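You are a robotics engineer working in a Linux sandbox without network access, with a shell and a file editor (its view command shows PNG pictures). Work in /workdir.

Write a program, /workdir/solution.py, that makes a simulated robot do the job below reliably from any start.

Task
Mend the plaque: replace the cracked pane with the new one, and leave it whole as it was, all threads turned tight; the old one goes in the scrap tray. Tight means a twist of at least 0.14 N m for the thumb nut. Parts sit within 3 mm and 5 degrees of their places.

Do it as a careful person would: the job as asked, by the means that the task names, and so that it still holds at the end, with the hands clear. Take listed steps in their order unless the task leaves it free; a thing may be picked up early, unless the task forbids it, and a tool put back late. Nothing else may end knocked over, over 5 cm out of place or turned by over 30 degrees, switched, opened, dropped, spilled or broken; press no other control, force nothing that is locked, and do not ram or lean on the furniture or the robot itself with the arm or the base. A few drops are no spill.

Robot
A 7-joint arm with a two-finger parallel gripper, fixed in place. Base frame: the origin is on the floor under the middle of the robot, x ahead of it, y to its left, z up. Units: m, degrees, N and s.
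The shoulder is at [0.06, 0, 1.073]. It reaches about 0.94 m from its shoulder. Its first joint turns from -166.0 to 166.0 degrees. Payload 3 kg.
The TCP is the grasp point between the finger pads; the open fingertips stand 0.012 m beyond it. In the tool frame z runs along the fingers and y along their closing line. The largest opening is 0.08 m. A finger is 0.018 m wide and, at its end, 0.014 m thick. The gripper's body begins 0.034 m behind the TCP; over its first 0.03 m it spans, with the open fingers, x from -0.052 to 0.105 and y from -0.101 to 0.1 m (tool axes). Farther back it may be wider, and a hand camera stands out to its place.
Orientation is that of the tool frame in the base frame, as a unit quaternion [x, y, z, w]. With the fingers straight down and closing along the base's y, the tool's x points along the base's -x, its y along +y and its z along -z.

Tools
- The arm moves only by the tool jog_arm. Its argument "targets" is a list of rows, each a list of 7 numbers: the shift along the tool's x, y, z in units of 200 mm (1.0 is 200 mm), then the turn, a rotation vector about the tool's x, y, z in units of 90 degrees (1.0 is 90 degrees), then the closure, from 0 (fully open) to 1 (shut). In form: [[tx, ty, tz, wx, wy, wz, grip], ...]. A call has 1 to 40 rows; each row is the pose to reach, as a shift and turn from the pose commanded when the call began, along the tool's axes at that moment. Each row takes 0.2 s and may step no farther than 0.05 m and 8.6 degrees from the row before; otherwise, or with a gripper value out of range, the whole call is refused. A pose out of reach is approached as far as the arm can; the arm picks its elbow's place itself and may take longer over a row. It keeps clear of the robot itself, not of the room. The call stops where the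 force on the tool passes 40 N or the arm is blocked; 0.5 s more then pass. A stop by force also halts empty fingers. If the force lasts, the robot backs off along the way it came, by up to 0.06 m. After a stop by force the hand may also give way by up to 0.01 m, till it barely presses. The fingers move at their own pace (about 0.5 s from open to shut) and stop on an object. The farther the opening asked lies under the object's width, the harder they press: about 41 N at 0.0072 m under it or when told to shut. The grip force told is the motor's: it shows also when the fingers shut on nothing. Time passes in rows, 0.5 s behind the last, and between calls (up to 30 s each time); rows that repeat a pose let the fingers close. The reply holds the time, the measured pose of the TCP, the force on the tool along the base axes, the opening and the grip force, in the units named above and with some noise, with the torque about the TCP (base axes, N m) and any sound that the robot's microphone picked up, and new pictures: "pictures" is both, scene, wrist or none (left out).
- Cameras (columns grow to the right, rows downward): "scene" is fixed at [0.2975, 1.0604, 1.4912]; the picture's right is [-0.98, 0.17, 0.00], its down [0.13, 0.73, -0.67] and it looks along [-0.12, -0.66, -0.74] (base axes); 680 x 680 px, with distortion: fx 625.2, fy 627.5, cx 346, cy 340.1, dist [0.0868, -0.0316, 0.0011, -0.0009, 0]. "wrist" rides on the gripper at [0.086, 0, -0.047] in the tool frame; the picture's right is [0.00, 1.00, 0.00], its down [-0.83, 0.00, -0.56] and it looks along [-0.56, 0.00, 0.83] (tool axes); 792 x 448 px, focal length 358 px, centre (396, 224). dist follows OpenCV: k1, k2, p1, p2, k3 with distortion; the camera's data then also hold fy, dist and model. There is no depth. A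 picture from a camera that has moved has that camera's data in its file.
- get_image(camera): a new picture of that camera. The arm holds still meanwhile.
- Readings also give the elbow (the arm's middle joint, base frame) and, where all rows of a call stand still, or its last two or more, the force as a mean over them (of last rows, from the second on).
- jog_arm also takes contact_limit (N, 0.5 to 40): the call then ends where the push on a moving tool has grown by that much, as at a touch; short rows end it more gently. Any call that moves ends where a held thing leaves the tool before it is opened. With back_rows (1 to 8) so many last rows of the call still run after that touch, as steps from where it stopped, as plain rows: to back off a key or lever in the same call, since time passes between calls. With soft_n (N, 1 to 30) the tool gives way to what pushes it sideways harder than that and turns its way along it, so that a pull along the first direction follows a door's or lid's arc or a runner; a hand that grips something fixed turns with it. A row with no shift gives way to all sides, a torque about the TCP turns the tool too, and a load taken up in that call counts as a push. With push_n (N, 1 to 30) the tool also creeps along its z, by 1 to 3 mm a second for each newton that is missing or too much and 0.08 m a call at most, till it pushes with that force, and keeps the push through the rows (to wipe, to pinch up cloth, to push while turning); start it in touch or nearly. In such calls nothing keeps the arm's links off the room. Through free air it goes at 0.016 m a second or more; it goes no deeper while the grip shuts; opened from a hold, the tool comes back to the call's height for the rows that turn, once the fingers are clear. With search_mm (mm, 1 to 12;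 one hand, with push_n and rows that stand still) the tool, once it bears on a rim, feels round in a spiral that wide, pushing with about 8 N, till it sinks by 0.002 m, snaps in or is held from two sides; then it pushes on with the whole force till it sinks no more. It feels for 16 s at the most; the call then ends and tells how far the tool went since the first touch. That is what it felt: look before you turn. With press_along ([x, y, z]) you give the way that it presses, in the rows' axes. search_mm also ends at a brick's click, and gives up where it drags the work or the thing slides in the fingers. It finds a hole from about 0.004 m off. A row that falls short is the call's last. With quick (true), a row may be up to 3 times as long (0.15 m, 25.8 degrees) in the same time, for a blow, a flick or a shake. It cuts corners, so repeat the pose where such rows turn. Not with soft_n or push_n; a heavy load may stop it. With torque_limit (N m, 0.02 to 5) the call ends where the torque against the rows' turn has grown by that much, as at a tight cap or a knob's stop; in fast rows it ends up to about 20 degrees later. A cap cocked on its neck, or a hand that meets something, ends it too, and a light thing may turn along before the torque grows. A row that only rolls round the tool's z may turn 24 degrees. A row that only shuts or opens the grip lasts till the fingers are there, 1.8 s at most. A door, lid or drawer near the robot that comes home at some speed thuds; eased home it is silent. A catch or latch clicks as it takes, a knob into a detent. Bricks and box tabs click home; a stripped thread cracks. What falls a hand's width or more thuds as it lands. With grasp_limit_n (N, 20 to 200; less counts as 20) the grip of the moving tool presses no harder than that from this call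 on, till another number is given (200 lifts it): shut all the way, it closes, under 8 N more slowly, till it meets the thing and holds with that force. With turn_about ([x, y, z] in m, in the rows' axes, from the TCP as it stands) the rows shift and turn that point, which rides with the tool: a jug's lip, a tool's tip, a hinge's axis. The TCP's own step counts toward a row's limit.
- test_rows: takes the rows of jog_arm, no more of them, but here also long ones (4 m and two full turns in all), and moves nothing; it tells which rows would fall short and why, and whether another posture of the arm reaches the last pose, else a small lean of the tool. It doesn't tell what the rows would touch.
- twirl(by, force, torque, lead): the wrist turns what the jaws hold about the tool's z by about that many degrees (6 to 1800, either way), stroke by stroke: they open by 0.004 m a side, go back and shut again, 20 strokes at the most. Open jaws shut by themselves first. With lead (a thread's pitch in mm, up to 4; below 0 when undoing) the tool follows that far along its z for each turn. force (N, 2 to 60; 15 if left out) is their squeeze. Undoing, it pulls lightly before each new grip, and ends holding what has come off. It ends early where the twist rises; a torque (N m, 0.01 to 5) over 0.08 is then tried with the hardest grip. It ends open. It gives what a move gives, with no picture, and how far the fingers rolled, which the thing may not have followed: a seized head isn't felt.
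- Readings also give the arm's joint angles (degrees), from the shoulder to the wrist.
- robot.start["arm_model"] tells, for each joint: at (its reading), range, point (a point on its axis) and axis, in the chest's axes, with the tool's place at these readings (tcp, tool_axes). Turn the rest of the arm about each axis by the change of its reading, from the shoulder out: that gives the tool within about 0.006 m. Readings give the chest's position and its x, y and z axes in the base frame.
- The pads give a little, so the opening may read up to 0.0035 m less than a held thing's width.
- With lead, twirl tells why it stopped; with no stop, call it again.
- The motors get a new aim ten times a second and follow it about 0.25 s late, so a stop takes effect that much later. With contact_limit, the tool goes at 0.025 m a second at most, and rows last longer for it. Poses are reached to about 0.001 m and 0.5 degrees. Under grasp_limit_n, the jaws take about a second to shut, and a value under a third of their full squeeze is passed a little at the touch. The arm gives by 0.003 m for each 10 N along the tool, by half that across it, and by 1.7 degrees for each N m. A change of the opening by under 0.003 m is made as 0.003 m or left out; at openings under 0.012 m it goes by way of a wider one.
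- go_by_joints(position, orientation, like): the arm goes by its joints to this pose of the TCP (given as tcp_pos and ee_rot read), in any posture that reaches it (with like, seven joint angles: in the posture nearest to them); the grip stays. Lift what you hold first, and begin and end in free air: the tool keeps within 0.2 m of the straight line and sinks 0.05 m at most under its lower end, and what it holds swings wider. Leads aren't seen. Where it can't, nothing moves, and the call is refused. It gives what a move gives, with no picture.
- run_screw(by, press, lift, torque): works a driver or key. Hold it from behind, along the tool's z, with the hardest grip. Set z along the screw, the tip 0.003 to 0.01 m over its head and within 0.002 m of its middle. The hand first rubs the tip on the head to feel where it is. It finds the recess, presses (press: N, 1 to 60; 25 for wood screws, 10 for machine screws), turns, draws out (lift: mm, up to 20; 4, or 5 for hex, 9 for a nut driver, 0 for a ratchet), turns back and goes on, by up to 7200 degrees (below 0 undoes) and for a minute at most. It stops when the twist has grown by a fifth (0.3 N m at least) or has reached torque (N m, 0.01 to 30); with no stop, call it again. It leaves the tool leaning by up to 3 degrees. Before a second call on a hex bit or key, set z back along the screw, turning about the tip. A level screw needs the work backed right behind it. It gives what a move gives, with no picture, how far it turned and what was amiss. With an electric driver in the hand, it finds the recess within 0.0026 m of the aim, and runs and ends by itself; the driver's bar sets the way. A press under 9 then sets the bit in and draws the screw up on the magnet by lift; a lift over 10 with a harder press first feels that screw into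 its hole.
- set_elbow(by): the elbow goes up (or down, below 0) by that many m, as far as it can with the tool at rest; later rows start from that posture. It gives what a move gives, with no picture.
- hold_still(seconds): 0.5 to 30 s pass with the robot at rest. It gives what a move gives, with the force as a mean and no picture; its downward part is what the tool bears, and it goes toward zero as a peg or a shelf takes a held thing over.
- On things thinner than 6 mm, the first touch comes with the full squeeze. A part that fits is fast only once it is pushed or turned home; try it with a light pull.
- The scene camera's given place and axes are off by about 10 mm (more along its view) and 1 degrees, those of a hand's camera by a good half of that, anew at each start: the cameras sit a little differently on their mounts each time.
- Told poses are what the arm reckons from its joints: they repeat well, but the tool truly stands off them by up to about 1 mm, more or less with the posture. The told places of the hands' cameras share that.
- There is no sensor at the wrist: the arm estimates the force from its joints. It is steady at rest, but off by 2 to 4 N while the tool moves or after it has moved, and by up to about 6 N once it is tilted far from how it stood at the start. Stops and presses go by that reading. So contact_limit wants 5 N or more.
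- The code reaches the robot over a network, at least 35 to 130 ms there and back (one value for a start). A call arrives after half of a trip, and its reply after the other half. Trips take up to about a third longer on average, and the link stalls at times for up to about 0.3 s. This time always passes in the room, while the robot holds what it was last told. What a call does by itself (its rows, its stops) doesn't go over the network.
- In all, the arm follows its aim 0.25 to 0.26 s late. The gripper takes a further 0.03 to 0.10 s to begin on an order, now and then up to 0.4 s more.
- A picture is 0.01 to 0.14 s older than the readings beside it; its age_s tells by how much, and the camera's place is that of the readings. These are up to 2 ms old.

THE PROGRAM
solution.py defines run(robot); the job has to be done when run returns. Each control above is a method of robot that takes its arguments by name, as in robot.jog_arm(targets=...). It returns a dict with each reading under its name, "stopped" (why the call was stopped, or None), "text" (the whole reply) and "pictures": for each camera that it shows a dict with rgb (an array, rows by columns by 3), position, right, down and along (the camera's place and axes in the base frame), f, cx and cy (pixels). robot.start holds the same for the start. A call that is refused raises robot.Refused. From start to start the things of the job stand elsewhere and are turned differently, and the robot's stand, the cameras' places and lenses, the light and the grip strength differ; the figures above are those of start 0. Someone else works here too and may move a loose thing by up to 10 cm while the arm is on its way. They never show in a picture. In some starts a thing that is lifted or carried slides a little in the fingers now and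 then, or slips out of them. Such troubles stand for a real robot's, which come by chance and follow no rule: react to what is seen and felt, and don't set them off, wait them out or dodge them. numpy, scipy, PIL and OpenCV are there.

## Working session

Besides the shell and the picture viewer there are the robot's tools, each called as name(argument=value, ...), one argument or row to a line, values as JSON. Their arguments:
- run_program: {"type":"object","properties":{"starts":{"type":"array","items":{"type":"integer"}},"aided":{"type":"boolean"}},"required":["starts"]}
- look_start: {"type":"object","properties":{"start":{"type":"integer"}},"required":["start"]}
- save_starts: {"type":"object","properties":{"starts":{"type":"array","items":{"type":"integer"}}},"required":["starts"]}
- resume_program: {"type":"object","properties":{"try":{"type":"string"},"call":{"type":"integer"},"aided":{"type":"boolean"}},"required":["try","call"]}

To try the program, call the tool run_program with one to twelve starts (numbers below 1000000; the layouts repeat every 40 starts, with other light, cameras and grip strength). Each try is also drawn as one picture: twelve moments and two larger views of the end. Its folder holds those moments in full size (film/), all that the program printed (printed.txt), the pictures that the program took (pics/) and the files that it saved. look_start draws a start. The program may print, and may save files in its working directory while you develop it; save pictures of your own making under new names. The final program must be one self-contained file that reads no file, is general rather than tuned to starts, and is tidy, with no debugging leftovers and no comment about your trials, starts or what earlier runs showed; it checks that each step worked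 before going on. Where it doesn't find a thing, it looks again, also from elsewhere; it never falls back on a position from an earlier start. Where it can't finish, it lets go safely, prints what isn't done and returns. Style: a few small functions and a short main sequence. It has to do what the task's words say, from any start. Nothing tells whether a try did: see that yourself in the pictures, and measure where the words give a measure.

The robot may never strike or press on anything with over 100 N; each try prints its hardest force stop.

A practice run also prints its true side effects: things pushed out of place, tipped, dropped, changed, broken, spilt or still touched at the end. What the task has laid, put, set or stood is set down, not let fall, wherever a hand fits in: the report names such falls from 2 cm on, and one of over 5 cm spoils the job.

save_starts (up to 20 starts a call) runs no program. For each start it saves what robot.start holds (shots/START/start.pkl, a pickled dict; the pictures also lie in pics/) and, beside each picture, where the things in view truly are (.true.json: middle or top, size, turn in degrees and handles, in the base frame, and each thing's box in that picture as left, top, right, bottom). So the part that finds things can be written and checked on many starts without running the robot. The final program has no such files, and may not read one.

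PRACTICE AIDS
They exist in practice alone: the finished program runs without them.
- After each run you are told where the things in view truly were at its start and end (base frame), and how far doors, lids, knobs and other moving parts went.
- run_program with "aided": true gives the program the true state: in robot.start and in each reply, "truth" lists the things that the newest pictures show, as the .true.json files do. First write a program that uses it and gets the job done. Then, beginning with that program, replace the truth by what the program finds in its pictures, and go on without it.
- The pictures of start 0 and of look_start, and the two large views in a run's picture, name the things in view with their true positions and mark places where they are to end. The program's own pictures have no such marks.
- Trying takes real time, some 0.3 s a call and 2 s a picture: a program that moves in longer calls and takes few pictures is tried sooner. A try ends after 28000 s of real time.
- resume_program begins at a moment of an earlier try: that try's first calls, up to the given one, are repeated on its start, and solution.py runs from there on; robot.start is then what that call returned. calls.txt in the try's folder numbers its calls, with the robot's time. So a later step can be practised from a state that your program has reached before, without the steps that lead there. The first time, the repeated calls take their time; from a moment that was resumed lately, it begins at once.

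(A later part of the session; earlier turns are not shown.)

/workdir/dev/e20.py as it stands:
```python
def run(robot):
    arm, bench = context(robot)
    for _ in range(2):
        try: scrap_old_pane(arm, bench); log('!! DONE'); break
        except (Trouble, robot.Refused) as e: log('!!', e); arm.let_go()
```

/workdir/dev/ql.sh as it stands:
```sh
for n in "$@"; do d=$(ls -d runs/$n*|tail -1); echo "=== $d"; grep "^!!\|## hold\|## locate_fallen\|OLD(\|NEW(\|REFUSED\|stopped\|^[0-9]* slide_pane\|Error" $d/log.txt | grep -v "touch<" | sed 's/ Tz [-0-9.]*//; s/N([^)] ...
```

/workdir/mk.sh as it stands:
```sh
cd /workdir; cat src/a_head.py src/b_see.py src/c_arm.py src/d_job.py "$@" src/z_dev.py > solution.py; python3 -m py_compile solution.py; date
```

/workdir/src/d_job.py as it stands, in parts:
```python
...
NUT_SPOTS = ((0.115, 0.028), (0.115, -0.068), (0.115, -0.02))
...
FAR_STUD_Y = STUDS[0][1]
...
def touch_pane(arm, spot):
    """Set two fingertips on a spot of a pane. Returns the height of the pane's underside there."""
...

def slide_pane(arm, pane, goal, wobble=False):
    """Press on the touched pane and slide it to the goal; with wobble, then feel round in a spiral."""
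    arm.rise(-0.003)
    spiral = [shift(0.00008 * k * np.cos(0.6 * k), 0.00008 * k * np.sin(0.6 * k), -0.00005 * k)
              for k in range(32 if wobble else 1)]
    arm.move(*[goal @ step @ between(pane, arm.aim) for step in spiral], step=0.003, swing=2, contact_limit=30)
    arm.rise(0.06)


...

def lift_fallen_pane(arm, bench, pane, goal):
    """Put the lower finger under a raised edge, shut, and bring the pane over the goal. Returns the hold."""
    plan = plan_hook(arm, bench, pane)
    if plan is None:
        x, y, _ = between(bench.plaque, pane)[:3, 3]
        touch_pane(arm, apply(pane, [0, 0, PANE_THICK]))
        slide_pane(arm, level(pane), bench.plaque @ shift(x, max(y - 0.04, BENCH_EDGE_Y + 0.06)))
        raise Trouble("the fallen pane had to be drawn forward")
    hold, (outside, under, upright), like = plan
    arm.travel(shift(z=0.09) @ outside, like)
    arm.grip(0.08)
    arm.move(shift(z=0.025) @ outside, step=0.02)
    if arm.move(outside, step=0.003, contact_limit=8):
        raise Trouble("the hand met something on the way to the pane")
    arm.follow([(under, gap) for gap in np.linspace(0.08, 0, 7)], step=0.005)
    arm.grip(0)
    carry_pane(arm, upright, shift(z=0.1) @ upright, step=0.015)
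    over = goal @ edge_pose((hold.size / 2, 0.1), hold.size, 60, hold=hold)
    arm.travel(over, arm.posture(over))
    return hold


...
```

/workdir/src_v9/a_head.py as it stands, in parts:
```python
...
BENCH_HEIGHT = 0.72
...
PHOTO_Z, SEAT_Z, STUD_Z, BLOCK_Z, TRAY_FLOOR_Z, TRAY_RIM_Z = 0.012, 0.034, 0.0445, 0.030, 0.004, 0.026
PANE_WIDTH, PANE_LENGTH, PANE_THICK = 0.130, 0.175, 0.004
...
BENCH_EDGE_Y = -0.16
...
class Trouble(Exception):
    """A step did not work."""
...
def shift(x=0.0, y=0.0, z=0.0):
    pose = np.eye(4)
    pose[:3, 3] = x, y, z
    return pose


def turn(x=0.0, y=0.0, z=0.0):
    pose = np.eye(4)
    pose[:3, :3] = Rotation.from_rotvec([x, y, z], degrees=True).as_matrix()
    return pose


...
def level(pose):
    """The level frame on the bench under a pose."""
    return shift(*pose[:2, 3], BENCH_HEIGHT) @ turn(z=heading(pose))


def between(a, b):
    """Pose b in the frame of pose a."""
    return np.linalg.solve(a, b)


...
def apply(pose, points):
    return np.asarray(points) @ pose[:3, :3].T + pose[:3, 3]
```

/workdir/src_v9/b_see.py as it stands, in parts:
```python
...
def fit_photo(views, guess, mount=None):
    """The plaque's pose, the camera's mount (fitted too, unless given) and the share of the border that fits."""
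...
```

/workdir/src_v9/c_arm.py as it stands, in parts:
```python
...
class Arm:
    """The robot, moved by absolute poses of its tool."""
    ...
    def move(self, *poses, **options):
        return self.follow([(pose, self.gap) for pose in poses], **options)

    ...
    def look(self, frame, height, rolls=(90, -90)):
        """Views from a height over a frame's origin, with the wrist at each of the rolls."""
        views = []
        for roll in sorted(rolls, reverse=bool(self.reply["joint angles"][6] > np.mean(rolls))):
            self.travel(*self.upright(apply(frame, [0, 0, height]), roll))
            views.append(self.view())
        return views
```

```bash
cd /workdir && cat > dev/ctx3.py <<'E'
def context(robot):
    arm = Arm(robot)
    t = [t for t in robot.r.get_image(camera='wrist')['truth'] if t['name'] == 'arched plaque'][0]
    guess = shift(*t['centre'][:2], BENCH_HEIGHT) @ turn(z=t['yaw']); robot.F = guess
    views = [arm.look(guess @ shift(x), 0.12, [roll])[0] for x, roll in ((0, 90), (-0.06, 0), (0.06, 0), (0, -90), (0, -180))]
    P, arm.mount, _ = fit_photo(views, guess); robot.F = P
    return arm, SimpleNamespace(plaque=P, tray=P @ shift(.24), block=P @ shift(-.2), nuts=[P @ shift(*s) for s in NUT_SPOTS], scrap=None)
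E
./mk.sh dev/ctx3.py dev/e20.py
```

```text
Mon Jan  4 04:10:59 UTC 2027
```

resume_program(
  try="082_start5006",
  call=114,
  aided=true,
)

```text
start 5006: the program ran to its end; ended at 579 s after 83 calls; force stops 0; side effects: none; picture: runs/083_start5006/film.png
truly, at the start (base frame, m): new pane middle [0.226, 0.778, 0.752], turned -45.0 degrees; thumb nut middle [0.284, 0.621, 0.765], turned -45.0 degrees; thumb nut middle [0.352, 0.553, 0.765], turned -45.0 degrees; thumb nut middle [0.416, 0.685, 0.765], turned -45.0 degrees; cracked pane middle [0.367, 0.636, 0.756], turned -45.0 degrees; scrap top [0.538, 0.469, 0.724], turned -45.0 degrees; scrap tray middle [0.538, 0.469, 0.733], turned -45.0 degrees; arched plaque middle [0.367, 0.637, 0.742], turned -45.0 degrees; wall bumper middle [0.722, 0.282, 0.735], turned -45.0 degrees
truly, at the end (base frame, m): new pane middle [0.226, 0.778, 0.752], turned -45.0 degrees; thumb nut middle [0.435, 0.543, 0.727], turned -107.0 degrees; thumb nut middle [0.401, 0.508, 0.727], turned -103.0 degrees; thumb nut middle [0.469, 0.576, 0.727], turned -103.0 degrees; cracked pane middle [0.373, 0.663, 0.755], turned -44.0 degrees; scrap top [0.538, 0.469, 0.724], turned -45.0 degrees; arched plaque middle [0.367, 0.638, 0.742], turned -45.0 degrees; scrap tray middle [0.538, 0.469, 0.733], turned -45.0 degrees; large picture frame middle [0.675, 0.746, 0.727], turned 138.0 degrees; grey frame glass middle [0.675, 0.746, 0.727], turned 138.0 degrees; spotted backing board middle [0.675, 0.746, 0.724], turned 138.0 degrees; silver pickup picture middle [0.453, 0.982, 0.72], its own corners [[0.293, 0.975, 0.72], [0.418, 0.826, 0.72], [0.613, 0.99, 0.72], [0.488, 1.139, 0.72]], 100%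 lying open; purple brochure page middle [0.475, 0.988, 0.72], its own corners [[0.436, 0.816, 0.72], [0.65, 1.012, 0.72], [0.515, 1.16, 0.72], [0.301, 0.964, 0.721]], 100% lying open; black pickup picture middle [0.487, 0.992, 0.721], its own corners [[0.456, 0.813, 0.72], [0.666, 1.023, 0.72], [0.517, 1.172, 0.72], [0.308, 0.961, 0.721]], 100% lying open
```

```bash
cd /workdir && cp solution_v9.py solution.py; sh dev/ql.sh 083; grep -A9 "## hold" runs/083*/log.txt | cut -c1-150
```

```text
=== runs/083_start5006
 >> NEW(-199.4,0.0,32 y0 t0 h4) OLD(-15.6,38.2,38 y3 t16 h53) TR(239.7,2.1,13 y0 t0 h26)
## from (-0.4,-0.2 y0.1) [-15.4 38.6 33.2] rot [15. 3. 1.] 0.39
41 slide_pane<LF [-15.1 -2.5 54.3] F [ 0. -0. -1.] g 24.2 0 q 69 52 -4 85 5 44 -1 
 >> OLD(-14.4,22.5,35 y2 t14 h47)
!! the fallen pane had to be drawn forward
## from (-0.4,-0.0 y0.0) [-16.9 22.3 31.5] rot [14. 0. 1.] 0.42
77 slide_pane<LF [-16.9 -18.7 50.5] F [2. 1. 0.] g 24.2 0 q 70 50 -4 89 5 41 -1 
 >> OLD(-13.7,21.8,35 y1 t14 h47)
!! the fallen pane had to be drawn forward
```

```bash
cd /workdir && python3 - <<'E'
p='src/d_job.py'; s=open(p).read()
s=s.replace('''        x, y, _ = between(bench.plaque, pane)[:3, 3]
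        touch_pane(arm, apply(pane, [0, 0, PANE_THICK]))
        slide_pane(arm, level(pane), bench.plaque @ shift(x, max(y - 0.04, BENCH_EDGE_Y + 0.06)))
        raise Trouble("the fallen pane had to be drawn forward")
''','''        free_an_edge(arm, bench.plaque, pane)
        raise Trouble("the fallen pane had to be shifted")
''')
s=s.replace('''def lift_fallen_pane(''','''def free_an_edge(arm, plaque, pane):
    """Slide a pane that rides on the far stud aside, so that the stud props its edge; draw any other forward."""
    x, y, _ = between(plaque, pane)[:3, 3]
    stud = between(pane, plaque @ shift(0, FAR_STUD_Y, STUD_Z))[:3, 3]
    touch_pane(arm, apply(pane, [0, 0, PANE_THICK]))
    if (abs(stud) < (0.04, 0.08, 0.008)).all():
        slide_pane(arm, level(pane), plaque @ shift(-0.045, FAR_STUD_Y), push_n=7)
    else:
        slide_pane(arm, level(pane), plaque @ shift(x, max(y - 0.04, BENCH_EDGE_Y + 0.06)))


def lift_fallen_pane(''')
s=s.replace("def slide_pane(arm, pane, goal, wobble=False):","def slide_pane(arm, pane, goal, wobble=False, **options):")
s=s.replace('''    arm.move(*[goal @ step @ between(pane, arm.aim) for step in spiral], step=0.003, swing=2, contact_limit=30)
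''','''    way = [goal @ step @ between(pane, arm.aim) for step in spiral]
    arm.move(*way, step=0.003, swing=2, contact_limit=30, **options)
''')
open(p,'w').write(s)
E
./mk.sh dev/ctx3.py dev/e20.py
```

```text
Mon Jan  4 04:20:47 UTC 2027
```

resume_program(
  try="082_start5006",
  call=114,
  aided=true,
)

```text
start 5006: the program ran to its end; ended at 633 s after 101 calls; force stops 0; side effects: none; picture: runs/084_start5006/film.png
truly, at the start (base frame, m): new pane middle [0.226, 0.778, 0.752], turned -45.0 degrees; thumb nut middle [0.284, 0.621, 0.765], turned -45.0 degrees; thumb nut middle [0.352, 0.553, 0.765], turned -45.0 degrees; thumb nut middle [0.416, 0.685, 0.765], turned -45.0 degrees; cracked pane middle [0.367, 0.636, 0.756], turned -45.0 degrees; scrap top [0.538, 0.469, 0.724], turned -45.0 degrees; scrap tray middle [0.538, 0.469, 0.733], turned -45.0 degrees; arched plaque middle [0.367, 0.637, 0.742], turned -45.0 degrees; wall bumper middle [0.722, 0.282, 0.735], turned -45.0 degrees
truly, at the end (base frame, m): new pane middle [0.226, 0.778, 0.752], turned -45.0 degrees; thumb nut middle [0.435, 0.543, 0.727], turned -107.0 degrees; thumb nut middle [0.401, 0.508, 0.727], turned -103.0 degrees; thumb nut middle [0.469, 0.576, 0.727], turned -103.0 degrees; cracked pane middle [0.522, 0.486, 0.726], turned -45.0 degrees; scrap top [0.534, 0.474, 0.724], turned -45.0 degrees; scrap tray middle [0.534, 0.474, 0.733], turned -45.0 degrees; arched plaque middle [0.367, 0.637, 0.742], turned -45.0 degrees; wall bumper middle [0.722, 0.282, 0.735], turned -45.0 degrees; wall bumper middle [0.756, 0.316, 0.735], turned -45.0 degrees; brass hanger middle [0.705, 0.232, 0.735], turned -45.0 degrees; large picture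 frame middle [0.675, 0.746, 0.727], turned 138.0 degrees; grey frame glass middle [0.675, 0.746, 0.727], turned 138.0 degrees; spotted backing board middle [0.675, 0.746, 0.724], turned 138.0 degrees; wall bumper middle [0.756, 0.248, 0.735], turned -45.0 degrees; wall bumper middle [0.79, 0.282, 0.735], turned -45.0 degrees
```

```bash
cd /workdir && cp solution_v9.py solution.py; sh dev/ql.sh 084
```

```text
=== runs/084_start5006
 >> NEW(-199.4,0.0,32 y0 t0 h4) OLD(-15.6,38.2,38 y3 t16 h53) TR(239.7,2.1,13 y0 t0 h26)
## from (0.1,-0.0 y0.0) [-16.7 38.8 34.4] rot [18. 1. 2.] 0.39
41 slide_pane<free_an_edge<LF<scr [-44.9 67.9 54. ] F [ 1. -1. 3.] g 23.8 0 q 68 70 -4 50 5 60 2 
 >> OLD(-40.0,65.9,29 y2 t25 h59)
!! the fallen pane had to be shifted
## from (-0.0,0.2 y0.1) [-39.3 67.3 24.6] rot [ 1. -22. 0.] 0.52
## from (-39.3,67.3 y0.1) [-39.2 66.8 24.8] rot [ 1. -22. 0.] 0.55
## plan_hook ('## hold', (90.0, 0.0, 0.007, 0.13), array([ 51., 65., 0., 64., 63., 65., -30.]))
 >> OLD(-56.3,65.3,42 y2 t37 h83)
 >> OLD(-54.8,65.3,146 y3 t45 h98)
 >> OLD(205.8,2.4,152 y-3 t60 h117)
 >> OLD(195.2,3.2,69 y-3 t60 h117)
 >> OLD(194.4,2.5,60 y-1 t59 h114)
 >> OLD(202.9,2.4,52 y-0 t47 h98)
 >> OLD(216.4,1.6,6 y-0 t0 h5) TR(234.0,0.8,13 y-0 t0 h26)
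!! DONE
```

```bash
cd /workdir && cat final.sh && sh final.sh && cp -r src src_v10 && cp solution.py solution_v10.py && diff solution_v9.py solution.py; wc -l solution.py
```

```text
cd /workdir; cat src/a_head.py src/b_see.py src/c_arm.py src/d_job.py > solution.py; python3 -m py_compile solution.py
awk 'length>120{print FILENAME": "FNR": "length}' solution.py; grep -n "log(\|open(\|truth\|pickle" solution.py | grep -v np.log; wc -l solution.py
python3 - <<'P'
import ast,collections
t=ast.parse(open('/workdir/solution.py').read())
names=collections.Counter([n.id for n in ast.walk(t) if isinstance(n,ast.Name) and isinstance(n.ctx,ast.Load)]+[n.attr for n in ast.walk(t) if isinstance(n,ast.Attribute)])
for n in ast.walk(t):
    if isinstance(n,(ast.FunctionDef,ast.ClassDef)) and not names[n.name] and n.name not in('run','__init__'): print('unused',n.name)
    if isinstance(n,ast.Name) and isinstance(n.ctx,ast.Store) and not names[n.id] and n.id!='_': print('unused',n.id)
    if isinstance(n,ast.alias) and not names[n.asname or n.name]: print('unused',n.name)
P
date
1080 solution.py
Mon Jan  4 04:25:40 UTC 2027
834c834
< def slide_pane(arm, pane, goal, wobble=False):
---
> def slide_pane(arm, pane, goal, wobble=False, **options):
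839c839,840
<     arm.move(*[goal @ step @ between(pane, arm.aim) for step in spiral], step=0.003, swing=2, contact_limit=30)
---
>     way = [goal @ step @ between(pane, arm.aim) for step in spiral]
>     arm.move(*way, step=0.003, swing=2, contact_limit=30, **options)
970a972,982
> def free_an_edge(arm, plaque, pane):
>     """Slide a pane that rides on the far stud aside, so that the stud props its edge; draw any other forward."""
>     x, y, _ = between(plaque, pane)[:3, 3]
>     stud = between(pane, plaque @ shift(0, FAR_STUD_Y, STUD_Z))[:3, 3]
>     touch_pane(arm, apply(pane, [0, 0, PANE_THICK]))
>     if (abs(stud) < (0.04, 0.08, 0.008)).all():
>         slide_pane(arm, level(pane), plaque @ shift(-0.045, FAR_STUD_Y), push_n=7)
>     else:
>         slide_pane(arm, level(pane), plaque @ shift(x, max(y - 0.04, BENCH_EDGE_Y + 0.06)))
> 
> 
975,978c987,988
<         x, y, _ = between(bench.plaque, pane)[:3, 3]
<         touch_pane(arm, apply(pane, [0, 0, PANE_THICK]))
<         slide_pane(arm, level(pane), bench.plaque @ shift(x, max(y - 0.04, BENCH_EDGE_Y + 0.06)))
<         raise Trouble("the fallen pane had to be drawn forward")
---
>         free_an_edge(arm, bench.plaque, pane)
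>         raise Trouble("the fallen pane had to be shifted")
1080 solution.py
```

```bash
cd /workdir && sed -n 1,420p solution.py
```

```text
"""Mend the plaque: undo its three thumb nuts, change the pane, do the nuts up again.

Poses are 4 x 4 matrices in the base frame. A thing's own frame lies on the bench under its middle;
for the plaque and the panes, y points to the arch's tip, away from the robot. Units: m and degrees.
"""
from collections import namedtuple
from contextlib import suppress
from functools import cached_property
from itertools import product
from types import SimpleNamespace

import cv2
import numpy as np
from numpy.lib.stride_tricks import sliding_window_view
from scipy.ndimage import gaussian_filter
from scipy.optimize import least_squares
from scipy.spatial.transform import Rotation

BENCH_HEIGHT = 0.72
# Heights over the bench.
PHOTO_Z, SEAT_Z, STUD_Z, BLOCK_Z, TRAY_FLOOR_Z, TRAY_RIM_Z = 0.012, 0.034, 0.0445, 0.030, 0.004, 0.026
PANE_WIDTH, PANE_LENGTH, PANE_THICK = 0.130, 0.175, 0.004
NUT_WIDTH, NUT_TOP_WIDTH, NUT_HOLE, NUT_HEIGHT, PITCH = 0.022, 0.0195, 0.0065, 0.015, 0.001
NUT_SEAT_Z = SEAT_Z + PANE_THICK
BENCH_EDGE_Y = -0.16
STUDS = ((0.0, 0.0695), (0.048, -0.0705), (-0.048, -0.0705))


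class Trouble(Exception):
    """A step did not work."""


# ---------------------------------------------------------------- geometry

def shift(x=0.0, y=0.0, z=0.0):
    pose = np.eye(4)
    pose[:3, 3] = x, y, z
    return pose


def turn(x=0.0, y=0.0, z=0.0):
    pose = np.eye(4)
    pose[:3, :3] = Rotation.from_rotvec([x, y, z], degrees=True).as_matrix()
    return pose


def rotvec(pose):
    return Rotation.from_matrix(pose[:3, :3]).as_rotvec(degrees=True)


def heading(pose):
    return np.degrees(np.arctan2(pose[1, 0], pose[0, 0]))


def level(pose):
    """The level frame on the bench under a pose."""
    return shift(*pose[:2, 3], BENCH_HEIGHT) @ turn(z=heading(pose))


def between(a, b):
    """Pose b in the frame of pose a."""
    return np.linalg.solve(a, b)


def distance(a, b):
    return np.linalg.norm(a[:3, 3] - b[:3, 3])


def apply(pose, points):
    return np.asarray(points) @ pose[:3, :3].T + pose[:3, 3]


# ---------------------------------------------------------------- seeing

def outline(corners, z, spacing=0.001):
    """A level polygon as (points, unit normals, height), with x + iy for x, y."""
    points, normals = [], []
    for a, b in zip(corners, np.roll(corners, -1)):
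        count = max(1, round(abs(b - a) / spacing))
        points += list(a + (b - a) * (np.arange(count) + 0.5) / count)
        normals += [-1j * (b - a) / abs(b - a)] * count
    return np.array(points), np.array(normals), z


def box(width, length, z, y=0.0):
    return outline(np.array([1, -1, -1, 1]) * width / 2 + 1j * (np.array([1, 1, -1, -1]) * length / 2 + y), z)


def arch(z):
    bow = 0.5j * (PANE_LENGTH - PANE_WIDTH) + PANE_WIDTH / 2 * np.exp(1j * np.linspace(0, np.pi, 41))
    return outline(np.r_[bow, np.array([-0.5, 0.5]) * PANE_WIDTH - 0.5j * PANE_LENGTH], z)


def rings(width, z, middles=((0, 0),)):
    spokes = np.exp(2j * np.pi * np.arange(48) / 48)
    return np.concatenate([complex(*m) + spokes * width / 2 for m in middles]), np.tile(spokes, len(middles)), z


def pane_shape(z):
    return [line for face in (z, z + PANE_THICK) for line in (arch(face), rings(0.008, face, STUDS))]


def nut_shape(z):
    return [rings(NUT_TOP_WIDTH, z + NUT_HEIGHT)]


def lifted(frame, flat, z):
    """The points x + iy at height z of a frame, in space."""
    return apply(frame, np.stack([flat.real, flat.imag, np.full(flat.shape, z)], -1))


BORDER = box(0.093, 0.105, PHOTO_Z, y=-0.0028)
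PHOTO = [box(0.096, 0.108, PHOTO_Z, y=-0.0028), box(0.090, 0.102, PHOTO_Z, y=-0.0028)]
PLAQUE = PHOTO + [arch(PHOTO_Z), box(0.154, 0.199, PHOTO_Z)]
BARE_STUDS = [box(0.134, 0.179, PHOTO_Z), rings(0.014, SEAT_Z, STUDS), rings(NUT_HOLE, STUD_Z, STUDS)]
TRAY = [box(0.168, 0.213, TRAY_RIM_Z)]
TRAY_FLOOR = [box(0.157, 0.202, TRAY_FLOOR_Z)]
BLOCK = [box(0.060, 0.090, BLOCK_Z)]
FITTED_PANE = [arch(NUT_SEAT_Z), rings(NUT_TOP_WIDTH, NUT_SEAT_Z + NUT_HEIGHT, STUDS)]
BENCH_EDGE = [outline(np.array([-0.05, 0.05], complex), 0)]
NUT_FLOORS = (0, TRAY_FLOOR_Z, TRAY_FLOOR_Z + PANE_THICK, PHOTO_Z, BLOCK_Z, NUT_SEAT_Z, STUD_Z)
NUDGES = np.mgrid[-4:5, -4:5, 0:1].reshape(3, -1).T * 0.0009


class View:
    """A picture and the pose of its camera; mount corrects the told pose."""

    def __init__(self, picture, mount=np.eye(4), rows=None):
        self.rgb = picture["rgb"][:rows].astype(np.float32)
        self.focus = np.array([picture["f"], picture.get("fy", picture["f"])])
        self.middle = np.array([picture["cx"], picture["cy"]])
        self.bend = picture.get("dist", [0, 0])[:2]
        self.told = np.eye(4)
        self.told[:3] = np.array([picture[key] for key in ("right", "down", "along", "position")]).T
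        self.pose = self.told @ mount

    def rays(self, points):
        local = apply(np.linalg.inv(self.pose), points)
        return local / np.maximum(local[..., 2:], 1e-3)

    def pixels(self, points):
        flat = self.rays(points)[..., :2]
        r2 = np.minimum((flat ** 2).sum(-1, keepdims=True), 1.0)
        pixels = self.middle + self.focus * flat * (1 + self.bend[0] * r2 + self.bend[1] * r2 ** 2)
        return pixels.clip(-9, 9999).astype(np.float32)

    def colours(self, points):
        """The colours at a grid of points, NaN outside the picture."""
        return cv2.remap(self.rgb, self.pixels(points), None, cv2.INTER_LINEAR, borderValue=(np.nan,) * 3)

    @cached_property
    def edges(self):
        return pairs(edges(self.rgb))

    def edge_along(self, points, tangents):
        """The edges at a grid of points: 1 for a clear edge along the tangent, -1 for one across it."""
        pixels = self.pixels(points)
        slant = np.angle((self.pixels(points + 0.001 * tangents) - pixels) @ [1, 1j])
        return -(cv2.remap(self.edges, pixels, None, cv2.INTER_LINEAR) @ [1, 1j]) * np.exp(-2j * slant)

    def plan(self, frame, z, cells, cell):
        """The level plane at height z of a frame, seen from straight above."""
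        x, y = np.meshgrid(*[np.arange(-cells, cells + 1) * cell] * 2)
        return self.colours(apply(frame, np.dstack([x, y, np.full_like(x, z)])))


def edges(plan, faint=0.012):
    """Edge directions as complex numbers of doubled angle, of length 1 for a clear edge."""
    dy, dx = np.gradient(cv2.GaussianBlur(np.log(plan + 20), (5, 5), 1.0), axis=(0, 1))
    field = np.nan_to_num(((dx + 1j * dy) ** 2).mean(-1))
    return field / (abs(field) + faint ** 2)


def pairs(field):
    return np.dstack([field.real, field.imag]).astype(np.float32)


def match(views, shape, guess, reach, yaws, cell, avoid=()):
    """The pose within reach of the guess where the shape's outlines best meet edges, and its score (0 to 1)."""
    size = int(max(abs(points).max() for points, _, _ in shape) / cell) + 2
    span = int(reach / cell)
    fields = {z: pairs(np.mean([edges(view.plan(guess, z, size + span, cell)) for view in views], 0))
              for z in {z for _, _, z in shape}}
    best = (-1.0, guess)
    for yaw in yaws:
        spin = np.exp(1j * np.radians(yaw))
        stamps = {z: np.zeros((2 * size + 1,) * 2, complex) for z in fields}
        for points, normals, z in shape:
            at = np.round(points * spin / cell) + size * (1 + 1j)
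            np.add.at(stamps[z], (at.imag.astype(int), at.real.astype(int)), (normals * spin) ** 2)
        scores = sum(cv2.matchTemplate(fields[z], pairs(stamps[z]), cv2.TM_CCORR) for z in fields)
        for pose in avoid:
            col, row = between(guess, pose)[:2, 3] / cell + span
            cv2.circle(scores, (int(col), int(row)), int(0.015 / cell), 0, -1)
        _, score, _, (col, row) = cv2.minMaxLoc(scores)
        if score > best[0]:
            best = (score, guess @ shift((col - span) * cell, (row - span) * cell) @ turn(z=yaw))
    return best[1], best[0] / sum(len(points) for points, _, _ in shape)


def locate(views, shape, guess, reach, swing=0, avoid=()):
    """Match a shape coarsely within reach and swing of the guess, then finely."""
    rough, _ = match(views, shape, guess, reach, np.arange(-swing, swing + 1, 2), 0.001, avoid)
    return match(views, shape, rough, 0.002, np.arange(-1.5, 1.6, 0.25) if swing else [0], 0.0004)


def match_tilted_pane(views, guess, reach, tilts, yaws, cell):
    """For each tilt and yaw, where within reach (x, y, z) of the guess a pane best meets edges; the best first."""
    points, normals = (values[::int(cell / 0.00032)] for values in arch(0)[:2])
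    turns = [turn(x, y) @ turn(z=yaw) for x, y, yaw in product(tilts, tilts, yaws)]
    span = (np.array(reach) / cell).astype(int)
    _, wide, high = (np.max([abs(lifted(pose, points, 0)) for pose in turns], (0, 1)) / cell).astype(int) + 2 + span
    field = np.array([np.mean([edges(view.plan(guess, z * cell, wide, cell)) for view in views], 0)
                      for z in range(-high, high + 1)])
    layers = np.array([100 * (field * np.exp(-2j * np.pi * k / 18)).real for k in range(18)], np.int16)
    windows, finds = sliding_window_view(layers, 2 * span[::-1] + 1, (1, 2, 3)), []
    for pose in turns:
        x, y, z = (np.round(lifted(pose, points, 0) / cell).astype(int) + [wide, wide, high] - span).T
        slants = np.round(np.angle(lifted(pose, normals, 0) @ [1, 1j, 0]) * 18 / np.pi).astype(int) % 18
        scores = windows[slants, z, y, x].sum(0, np.int16).T
        best = np.unravel_index(scores.argmax(), scores.shape)
        finds.append((guess @ shift(*(best - span) * cell) @ pose, scores[best] / len(points) / 100))
    return sorted(finds, key=lambda find: -find[1])


def unexplained(view, known):
    """The view without its soft shading, and without the outlines that run through the known points."""
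    view.rgb = 100 * ((view.rgb + 20) / cv2.GaussianBlur(view.rgb + 20, (0, 0), 4)) ** 1.6 - 20
    for pixel in view.pixels(known).round().astype(int).tolist():
        cv2.circle(view.rgb, pixel, 3, (np.nan,) * 3, -1)
    return view


def locate_fallen_pane(views, guess, known, other_pane):
    """The pose of the underside of a pane that may lean on something, and its score."""
    def refine(pose):
        pose, score = match_tilted_pane(views, pose, [0.006] * 3, np.arange(-6, 7, 1.5), range(-3, 4), 0.001)[0]
        return pose, score * (distance(pose, other_pane) > 0.075)  # nearer lies the other pane's shadow

    views, finds = [unexplained(view, known) for view in views], []
    rough = match_tilted_pane(views, guess @ shift(z=0.025), (0.1, 0.1, 0.021), range(-30, 31, 6), range(-48, 49, 3),
                              0.0025)
    while rough and len(finds) < 5:
        finds.append(refine(rough[0][0]))
        rough = [find for find in rough if distance(find[0], rough[0][0]) > 0.02]
    top, score = refine(max(finds, key=lambda find: find[1])[0])
    return top @ shift(z=-PANE_THICK), score


def nut_scores(views, rest, middles):
    """How well a nut, turned like the pose rest, fits the views at each of the middles (up to 1).

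    Its rims, its hole and the gleams along its side should meet edges, and its blank face none.
    """
    spokes, axis = np.array([(rest @ turn(z=angle))[:3, 0] for angle in range(0, 360, 12)]), rest[:3, 2]
    around, along, top = np.cross(axis, spokes), np.tile(axis, (len(spokes), 1)), axis * NUT_HEIGHT / 2
    meets, marks = [], 0
    for view in views:
        eye = view.pose[:3, 3] - middles.mean(0)
        near, face = spokes @ eye > 0.03, axis @ eye
        lines = [(spokes * NUT_TOP_WIDTH / 2 + top, around, near | (face > 0.03)),
                 (spokes * NUT_WIDTH / 2 - top, around, near | (face < -0.03)),
                 (spokes * NUT_HOLE / 2 - top, around, face < -0.03),
                 *[(spokes * NUT_WIDTH / 2 + top * part, along, spokes[:, 2] > 0.5) for part in (-0.5, 0.2)]]
        for points, tangents, shown in lines:
            shown = shown & (points[:, 2] > -0.006)
            if shown.any():
                meets.append(view.edge_along(middles[:, None] + points[shown], tangents[shown]).real)
        if face > 0.03:
            marks += abs(view.edge_along(middles[:, None] + spokes * NUT_HOLE / 2 + top, around)).sum(1)
    meets = np.hstack(meets)
    return (meets.sum(1) - 0.3 * marks) / meets.shape[1]


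def locate_nut(views, guess, avoid):
    """The pose of a loose nut's middle, its z pointing away from the hole, and its score."""
    standing = [shift(z=NUT_HEIGHT / 2) @ turn(x=tilt) for tilt in (0, 180)]
    lying = [shift(z=NUT_WIDTH / 2) @ turn(z=yaw) @ turn(y=90) for yaw in range(0, 360, 10)]
    best = (guess, 0.0)
    for (rests, bulge), floor in product(((standing, 0), (lying, 0.004)), NUT_FLOORS):
        spots = list(avoid)
        while len(spots) < len(avoid) + 2 and (rests is standing or best[1] < 0.72):
            spots.append(match(views, nut_shape(floor + bulge), guess, 0.13, [0], 0.001, spots)[0])
            for rest in rests:
                pose = spots[-1] @ shift(z=floor) @ rest
                scores = nut_scores(views, pose, pose[:3, 3] + NUDGES)
                if scores.max() > best[1]:
                    best = (shift(*NUDGES[scores.argmax()]) @ pose, scores.max())
    return best


def sight_plaque(view, guess):
    """Where the plaque seems to lie for a camera that may sit nearer or farther than told, and its score."""
    finds = [match([view], PLAQUE, guess @ shift(z=rise), 0.04, range(-4, 5, 2), 0.001)
             for rise in np.arange(-0.033, 0.034, 0.003)]
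    return max(finds, key=lambda find: find[1])


def border_sightings(view, plaque, reach):
    """Rays to the middle of the photo's white border, each with the point and normal that it stands for."""
    points, normals, z = BORDER
    across = np.arange(-reach - 0.0015, reach + 0.0015, 0.0001)
    green = view.colours(lifted(plaque, points[:, None] + normals[:, None] * across, z))[..., 1]
    rise = np.tanh(60 * gaussian_filter(np.log(green + 20), (2, 4), order=(0, 1)))
    stripe = rise[:, :-30] - rise[:, 30:]
    seen = np.isfinite(stripe).all(1)
    middles = lifted(plaque, points + normals * across[15 + stripe.argmax(1)], z)
    return view.rays(middles)[seen], points[seen], normals[seen]


def fit_photo(views, guess, mount=None):
    """The plaque's pose, the camera's mount (fitted too, unless given) and the share of the border that fits."""
    def unpack(x):
        plaque = guess @ shift(*x[:2] / 1e3) @ turn(z=x[2])
        return plaque, shift(*x[3:6] / 1e3) @ turn(*x[6:]) if mount is None else mount

    def misses_mm(x):
        plaque, fix = unpack(x)
        misses = []
        for view, (rays, points, normals) in zip(views, sightings):
            camera = between(plaque, view.told @ fix)
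            ways = rays @ camera[:3, :3].T
            hits = camera[:3, 3] + ways * (PHOTO_Z - camera[2, 3]) / ways[:, 2:]
            misses.append(((hits[:, 0] + 1j * hits[:, 1] - points) / normals).real * 1e3)
        return np.concatenate(misses)

    frames = [sight_plaque(view, guess)[0] if mount is None else guess for view in views]
    x = np.zeros(9 if mount is None else 3)
    for reach in (0.007, 0.003, 0.0015):
        sightings = [border_sightings(view, frame, reach) for view, frame in zip(views, frames)]
        if sum(len(rays) for rays, _, _ in sightings) < 150 * len(views):
            raise Trouble("the plaque is not in view")
        x = least_squares(misses_mm, x, loss="soft_l1" if reach > 0.005 else "cauchy", f_scale=200 * reach).x
        plaque, fix = unpack(x)
        frames = [plaque] * len(views)
        for view in views:
            view.pose = view.told @ fix
    return plaque, fix, np.mean(abs(misses_mm(x)) < 0.5)


# ---------------------------------------------------------------- the arm

class Arm:
    """The robot, moved by absolute poses of its tool."""

    def __init__(self, robot):
        self.robot = robot
        self.mount = np.eye(4)
        self.gap = min(robot.start["finger_gap"], 0.08)
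        self.shoulder = np.add(robot.start["chest position"], robot.start["arm_model"]["point"][0])
        self.take(robot.start)

    def take(self, reply):
        self.reply = reply
        self.pose = shift(*reply["tcp_pos"]) @ turn(*Rotation.from_quat(reply["ee_rot"]).as_rotvec(degrees=True))
        self.aim = self.pose
        return reply["stopped"] or ""

    def follow(self, waypoints, step=0.04, swing=8.0, **options):
        """Jog through (pose, gap) pairs. With a contact_limit, tells whether something was met."""
        rows, last = [], self.aim
        for pose, gap in waypoints:
            way = between(last, pose)
            count = 1 + int(max(np.linalg.norm(way[:3, 3]) / step, np.linalg.norm(rotvec(way)) / swing))
            rows += [(last @ shift(*way[:3, 3] * k / count) @ turn(*rotvec(way) * k / count), gap)
                     for k in range(1, count + 1)]
            last = pose
        for first in range(0, len(rows), 40):
            part = rows[first:first + 40]
            ways = [(between(self.aim, pose), gap) for pose, gap in part]
            targets = [np.r_[way[:3, 3] / 0.2, rotvec(way) / 90, 1 - gap / 0.08].round(6).tolist() for way, gap in ways]
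            stop = self.take(self.robot.jog_arm(targets=targets, **options))
            self.gap = part[-1][1]
            if "force" in stop and "contact_limit" in options:
                return True
            if stop or "out of reach" in self.reply["text"]:
                raise Trouble(stop or "a pose is out of reach")
            self.aim = part[-1][0]
        return False

    def move(self, *poses, **options):
        return self.follow([(pose, self.gap) for pose in poses], **options)

    def grip(self, gap):
        self.follow([(self.aim, gap)] * 2)
        return self.reply["finger_gap"]

    def rise(self, by):
        self.move(shift(z=by) @ self.aim, step=0.015)

    def holds(self, least=0.002, most=0.08):
        return self.reply["grasp_force"] > 5 and least < self.reply["finger_gap"] < most

    def touch(self, depth):
        """Sink till something is met twice at one height, and return that height of the tool over the bench."""
        goal, last = shift(z=-depth) @ self.aim, np.inf
        for _ in range(8):
            if not self.move(goal, step=0.001, contact_limit=5):
                break
            height = self.pose[2, 3]
            self.aim = shift(z=height - goal[2, 3]) @ goal
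            if abs(height - last) < 0.001:
                return height - BENCH_HEIGHT
            last = height
        raise Trouble("the hand met nothing")

    def let_go(self):
        """Set down what the fingers hold, and draw them clear."""
        self.take(self.robot.hold_still(seconds=0.5))
        if self.holds():
            with suppress(Trouble):
                self.touch(self.pose[2, 3] - BENCH_HEIGHT)
        with suppress(Trouble):
            self.grip(0.036)
            self.move(self.aim @ shift(z=-0.025), step=0.005)
        with suppress(Trouble):
            self.rise(max(0.0, BENCH_HEIGHT + 0.16 - self.pose[2, 3]))

    def travel(self, pose, like):
        """Go by the joints, to a posture like the one given."""
```

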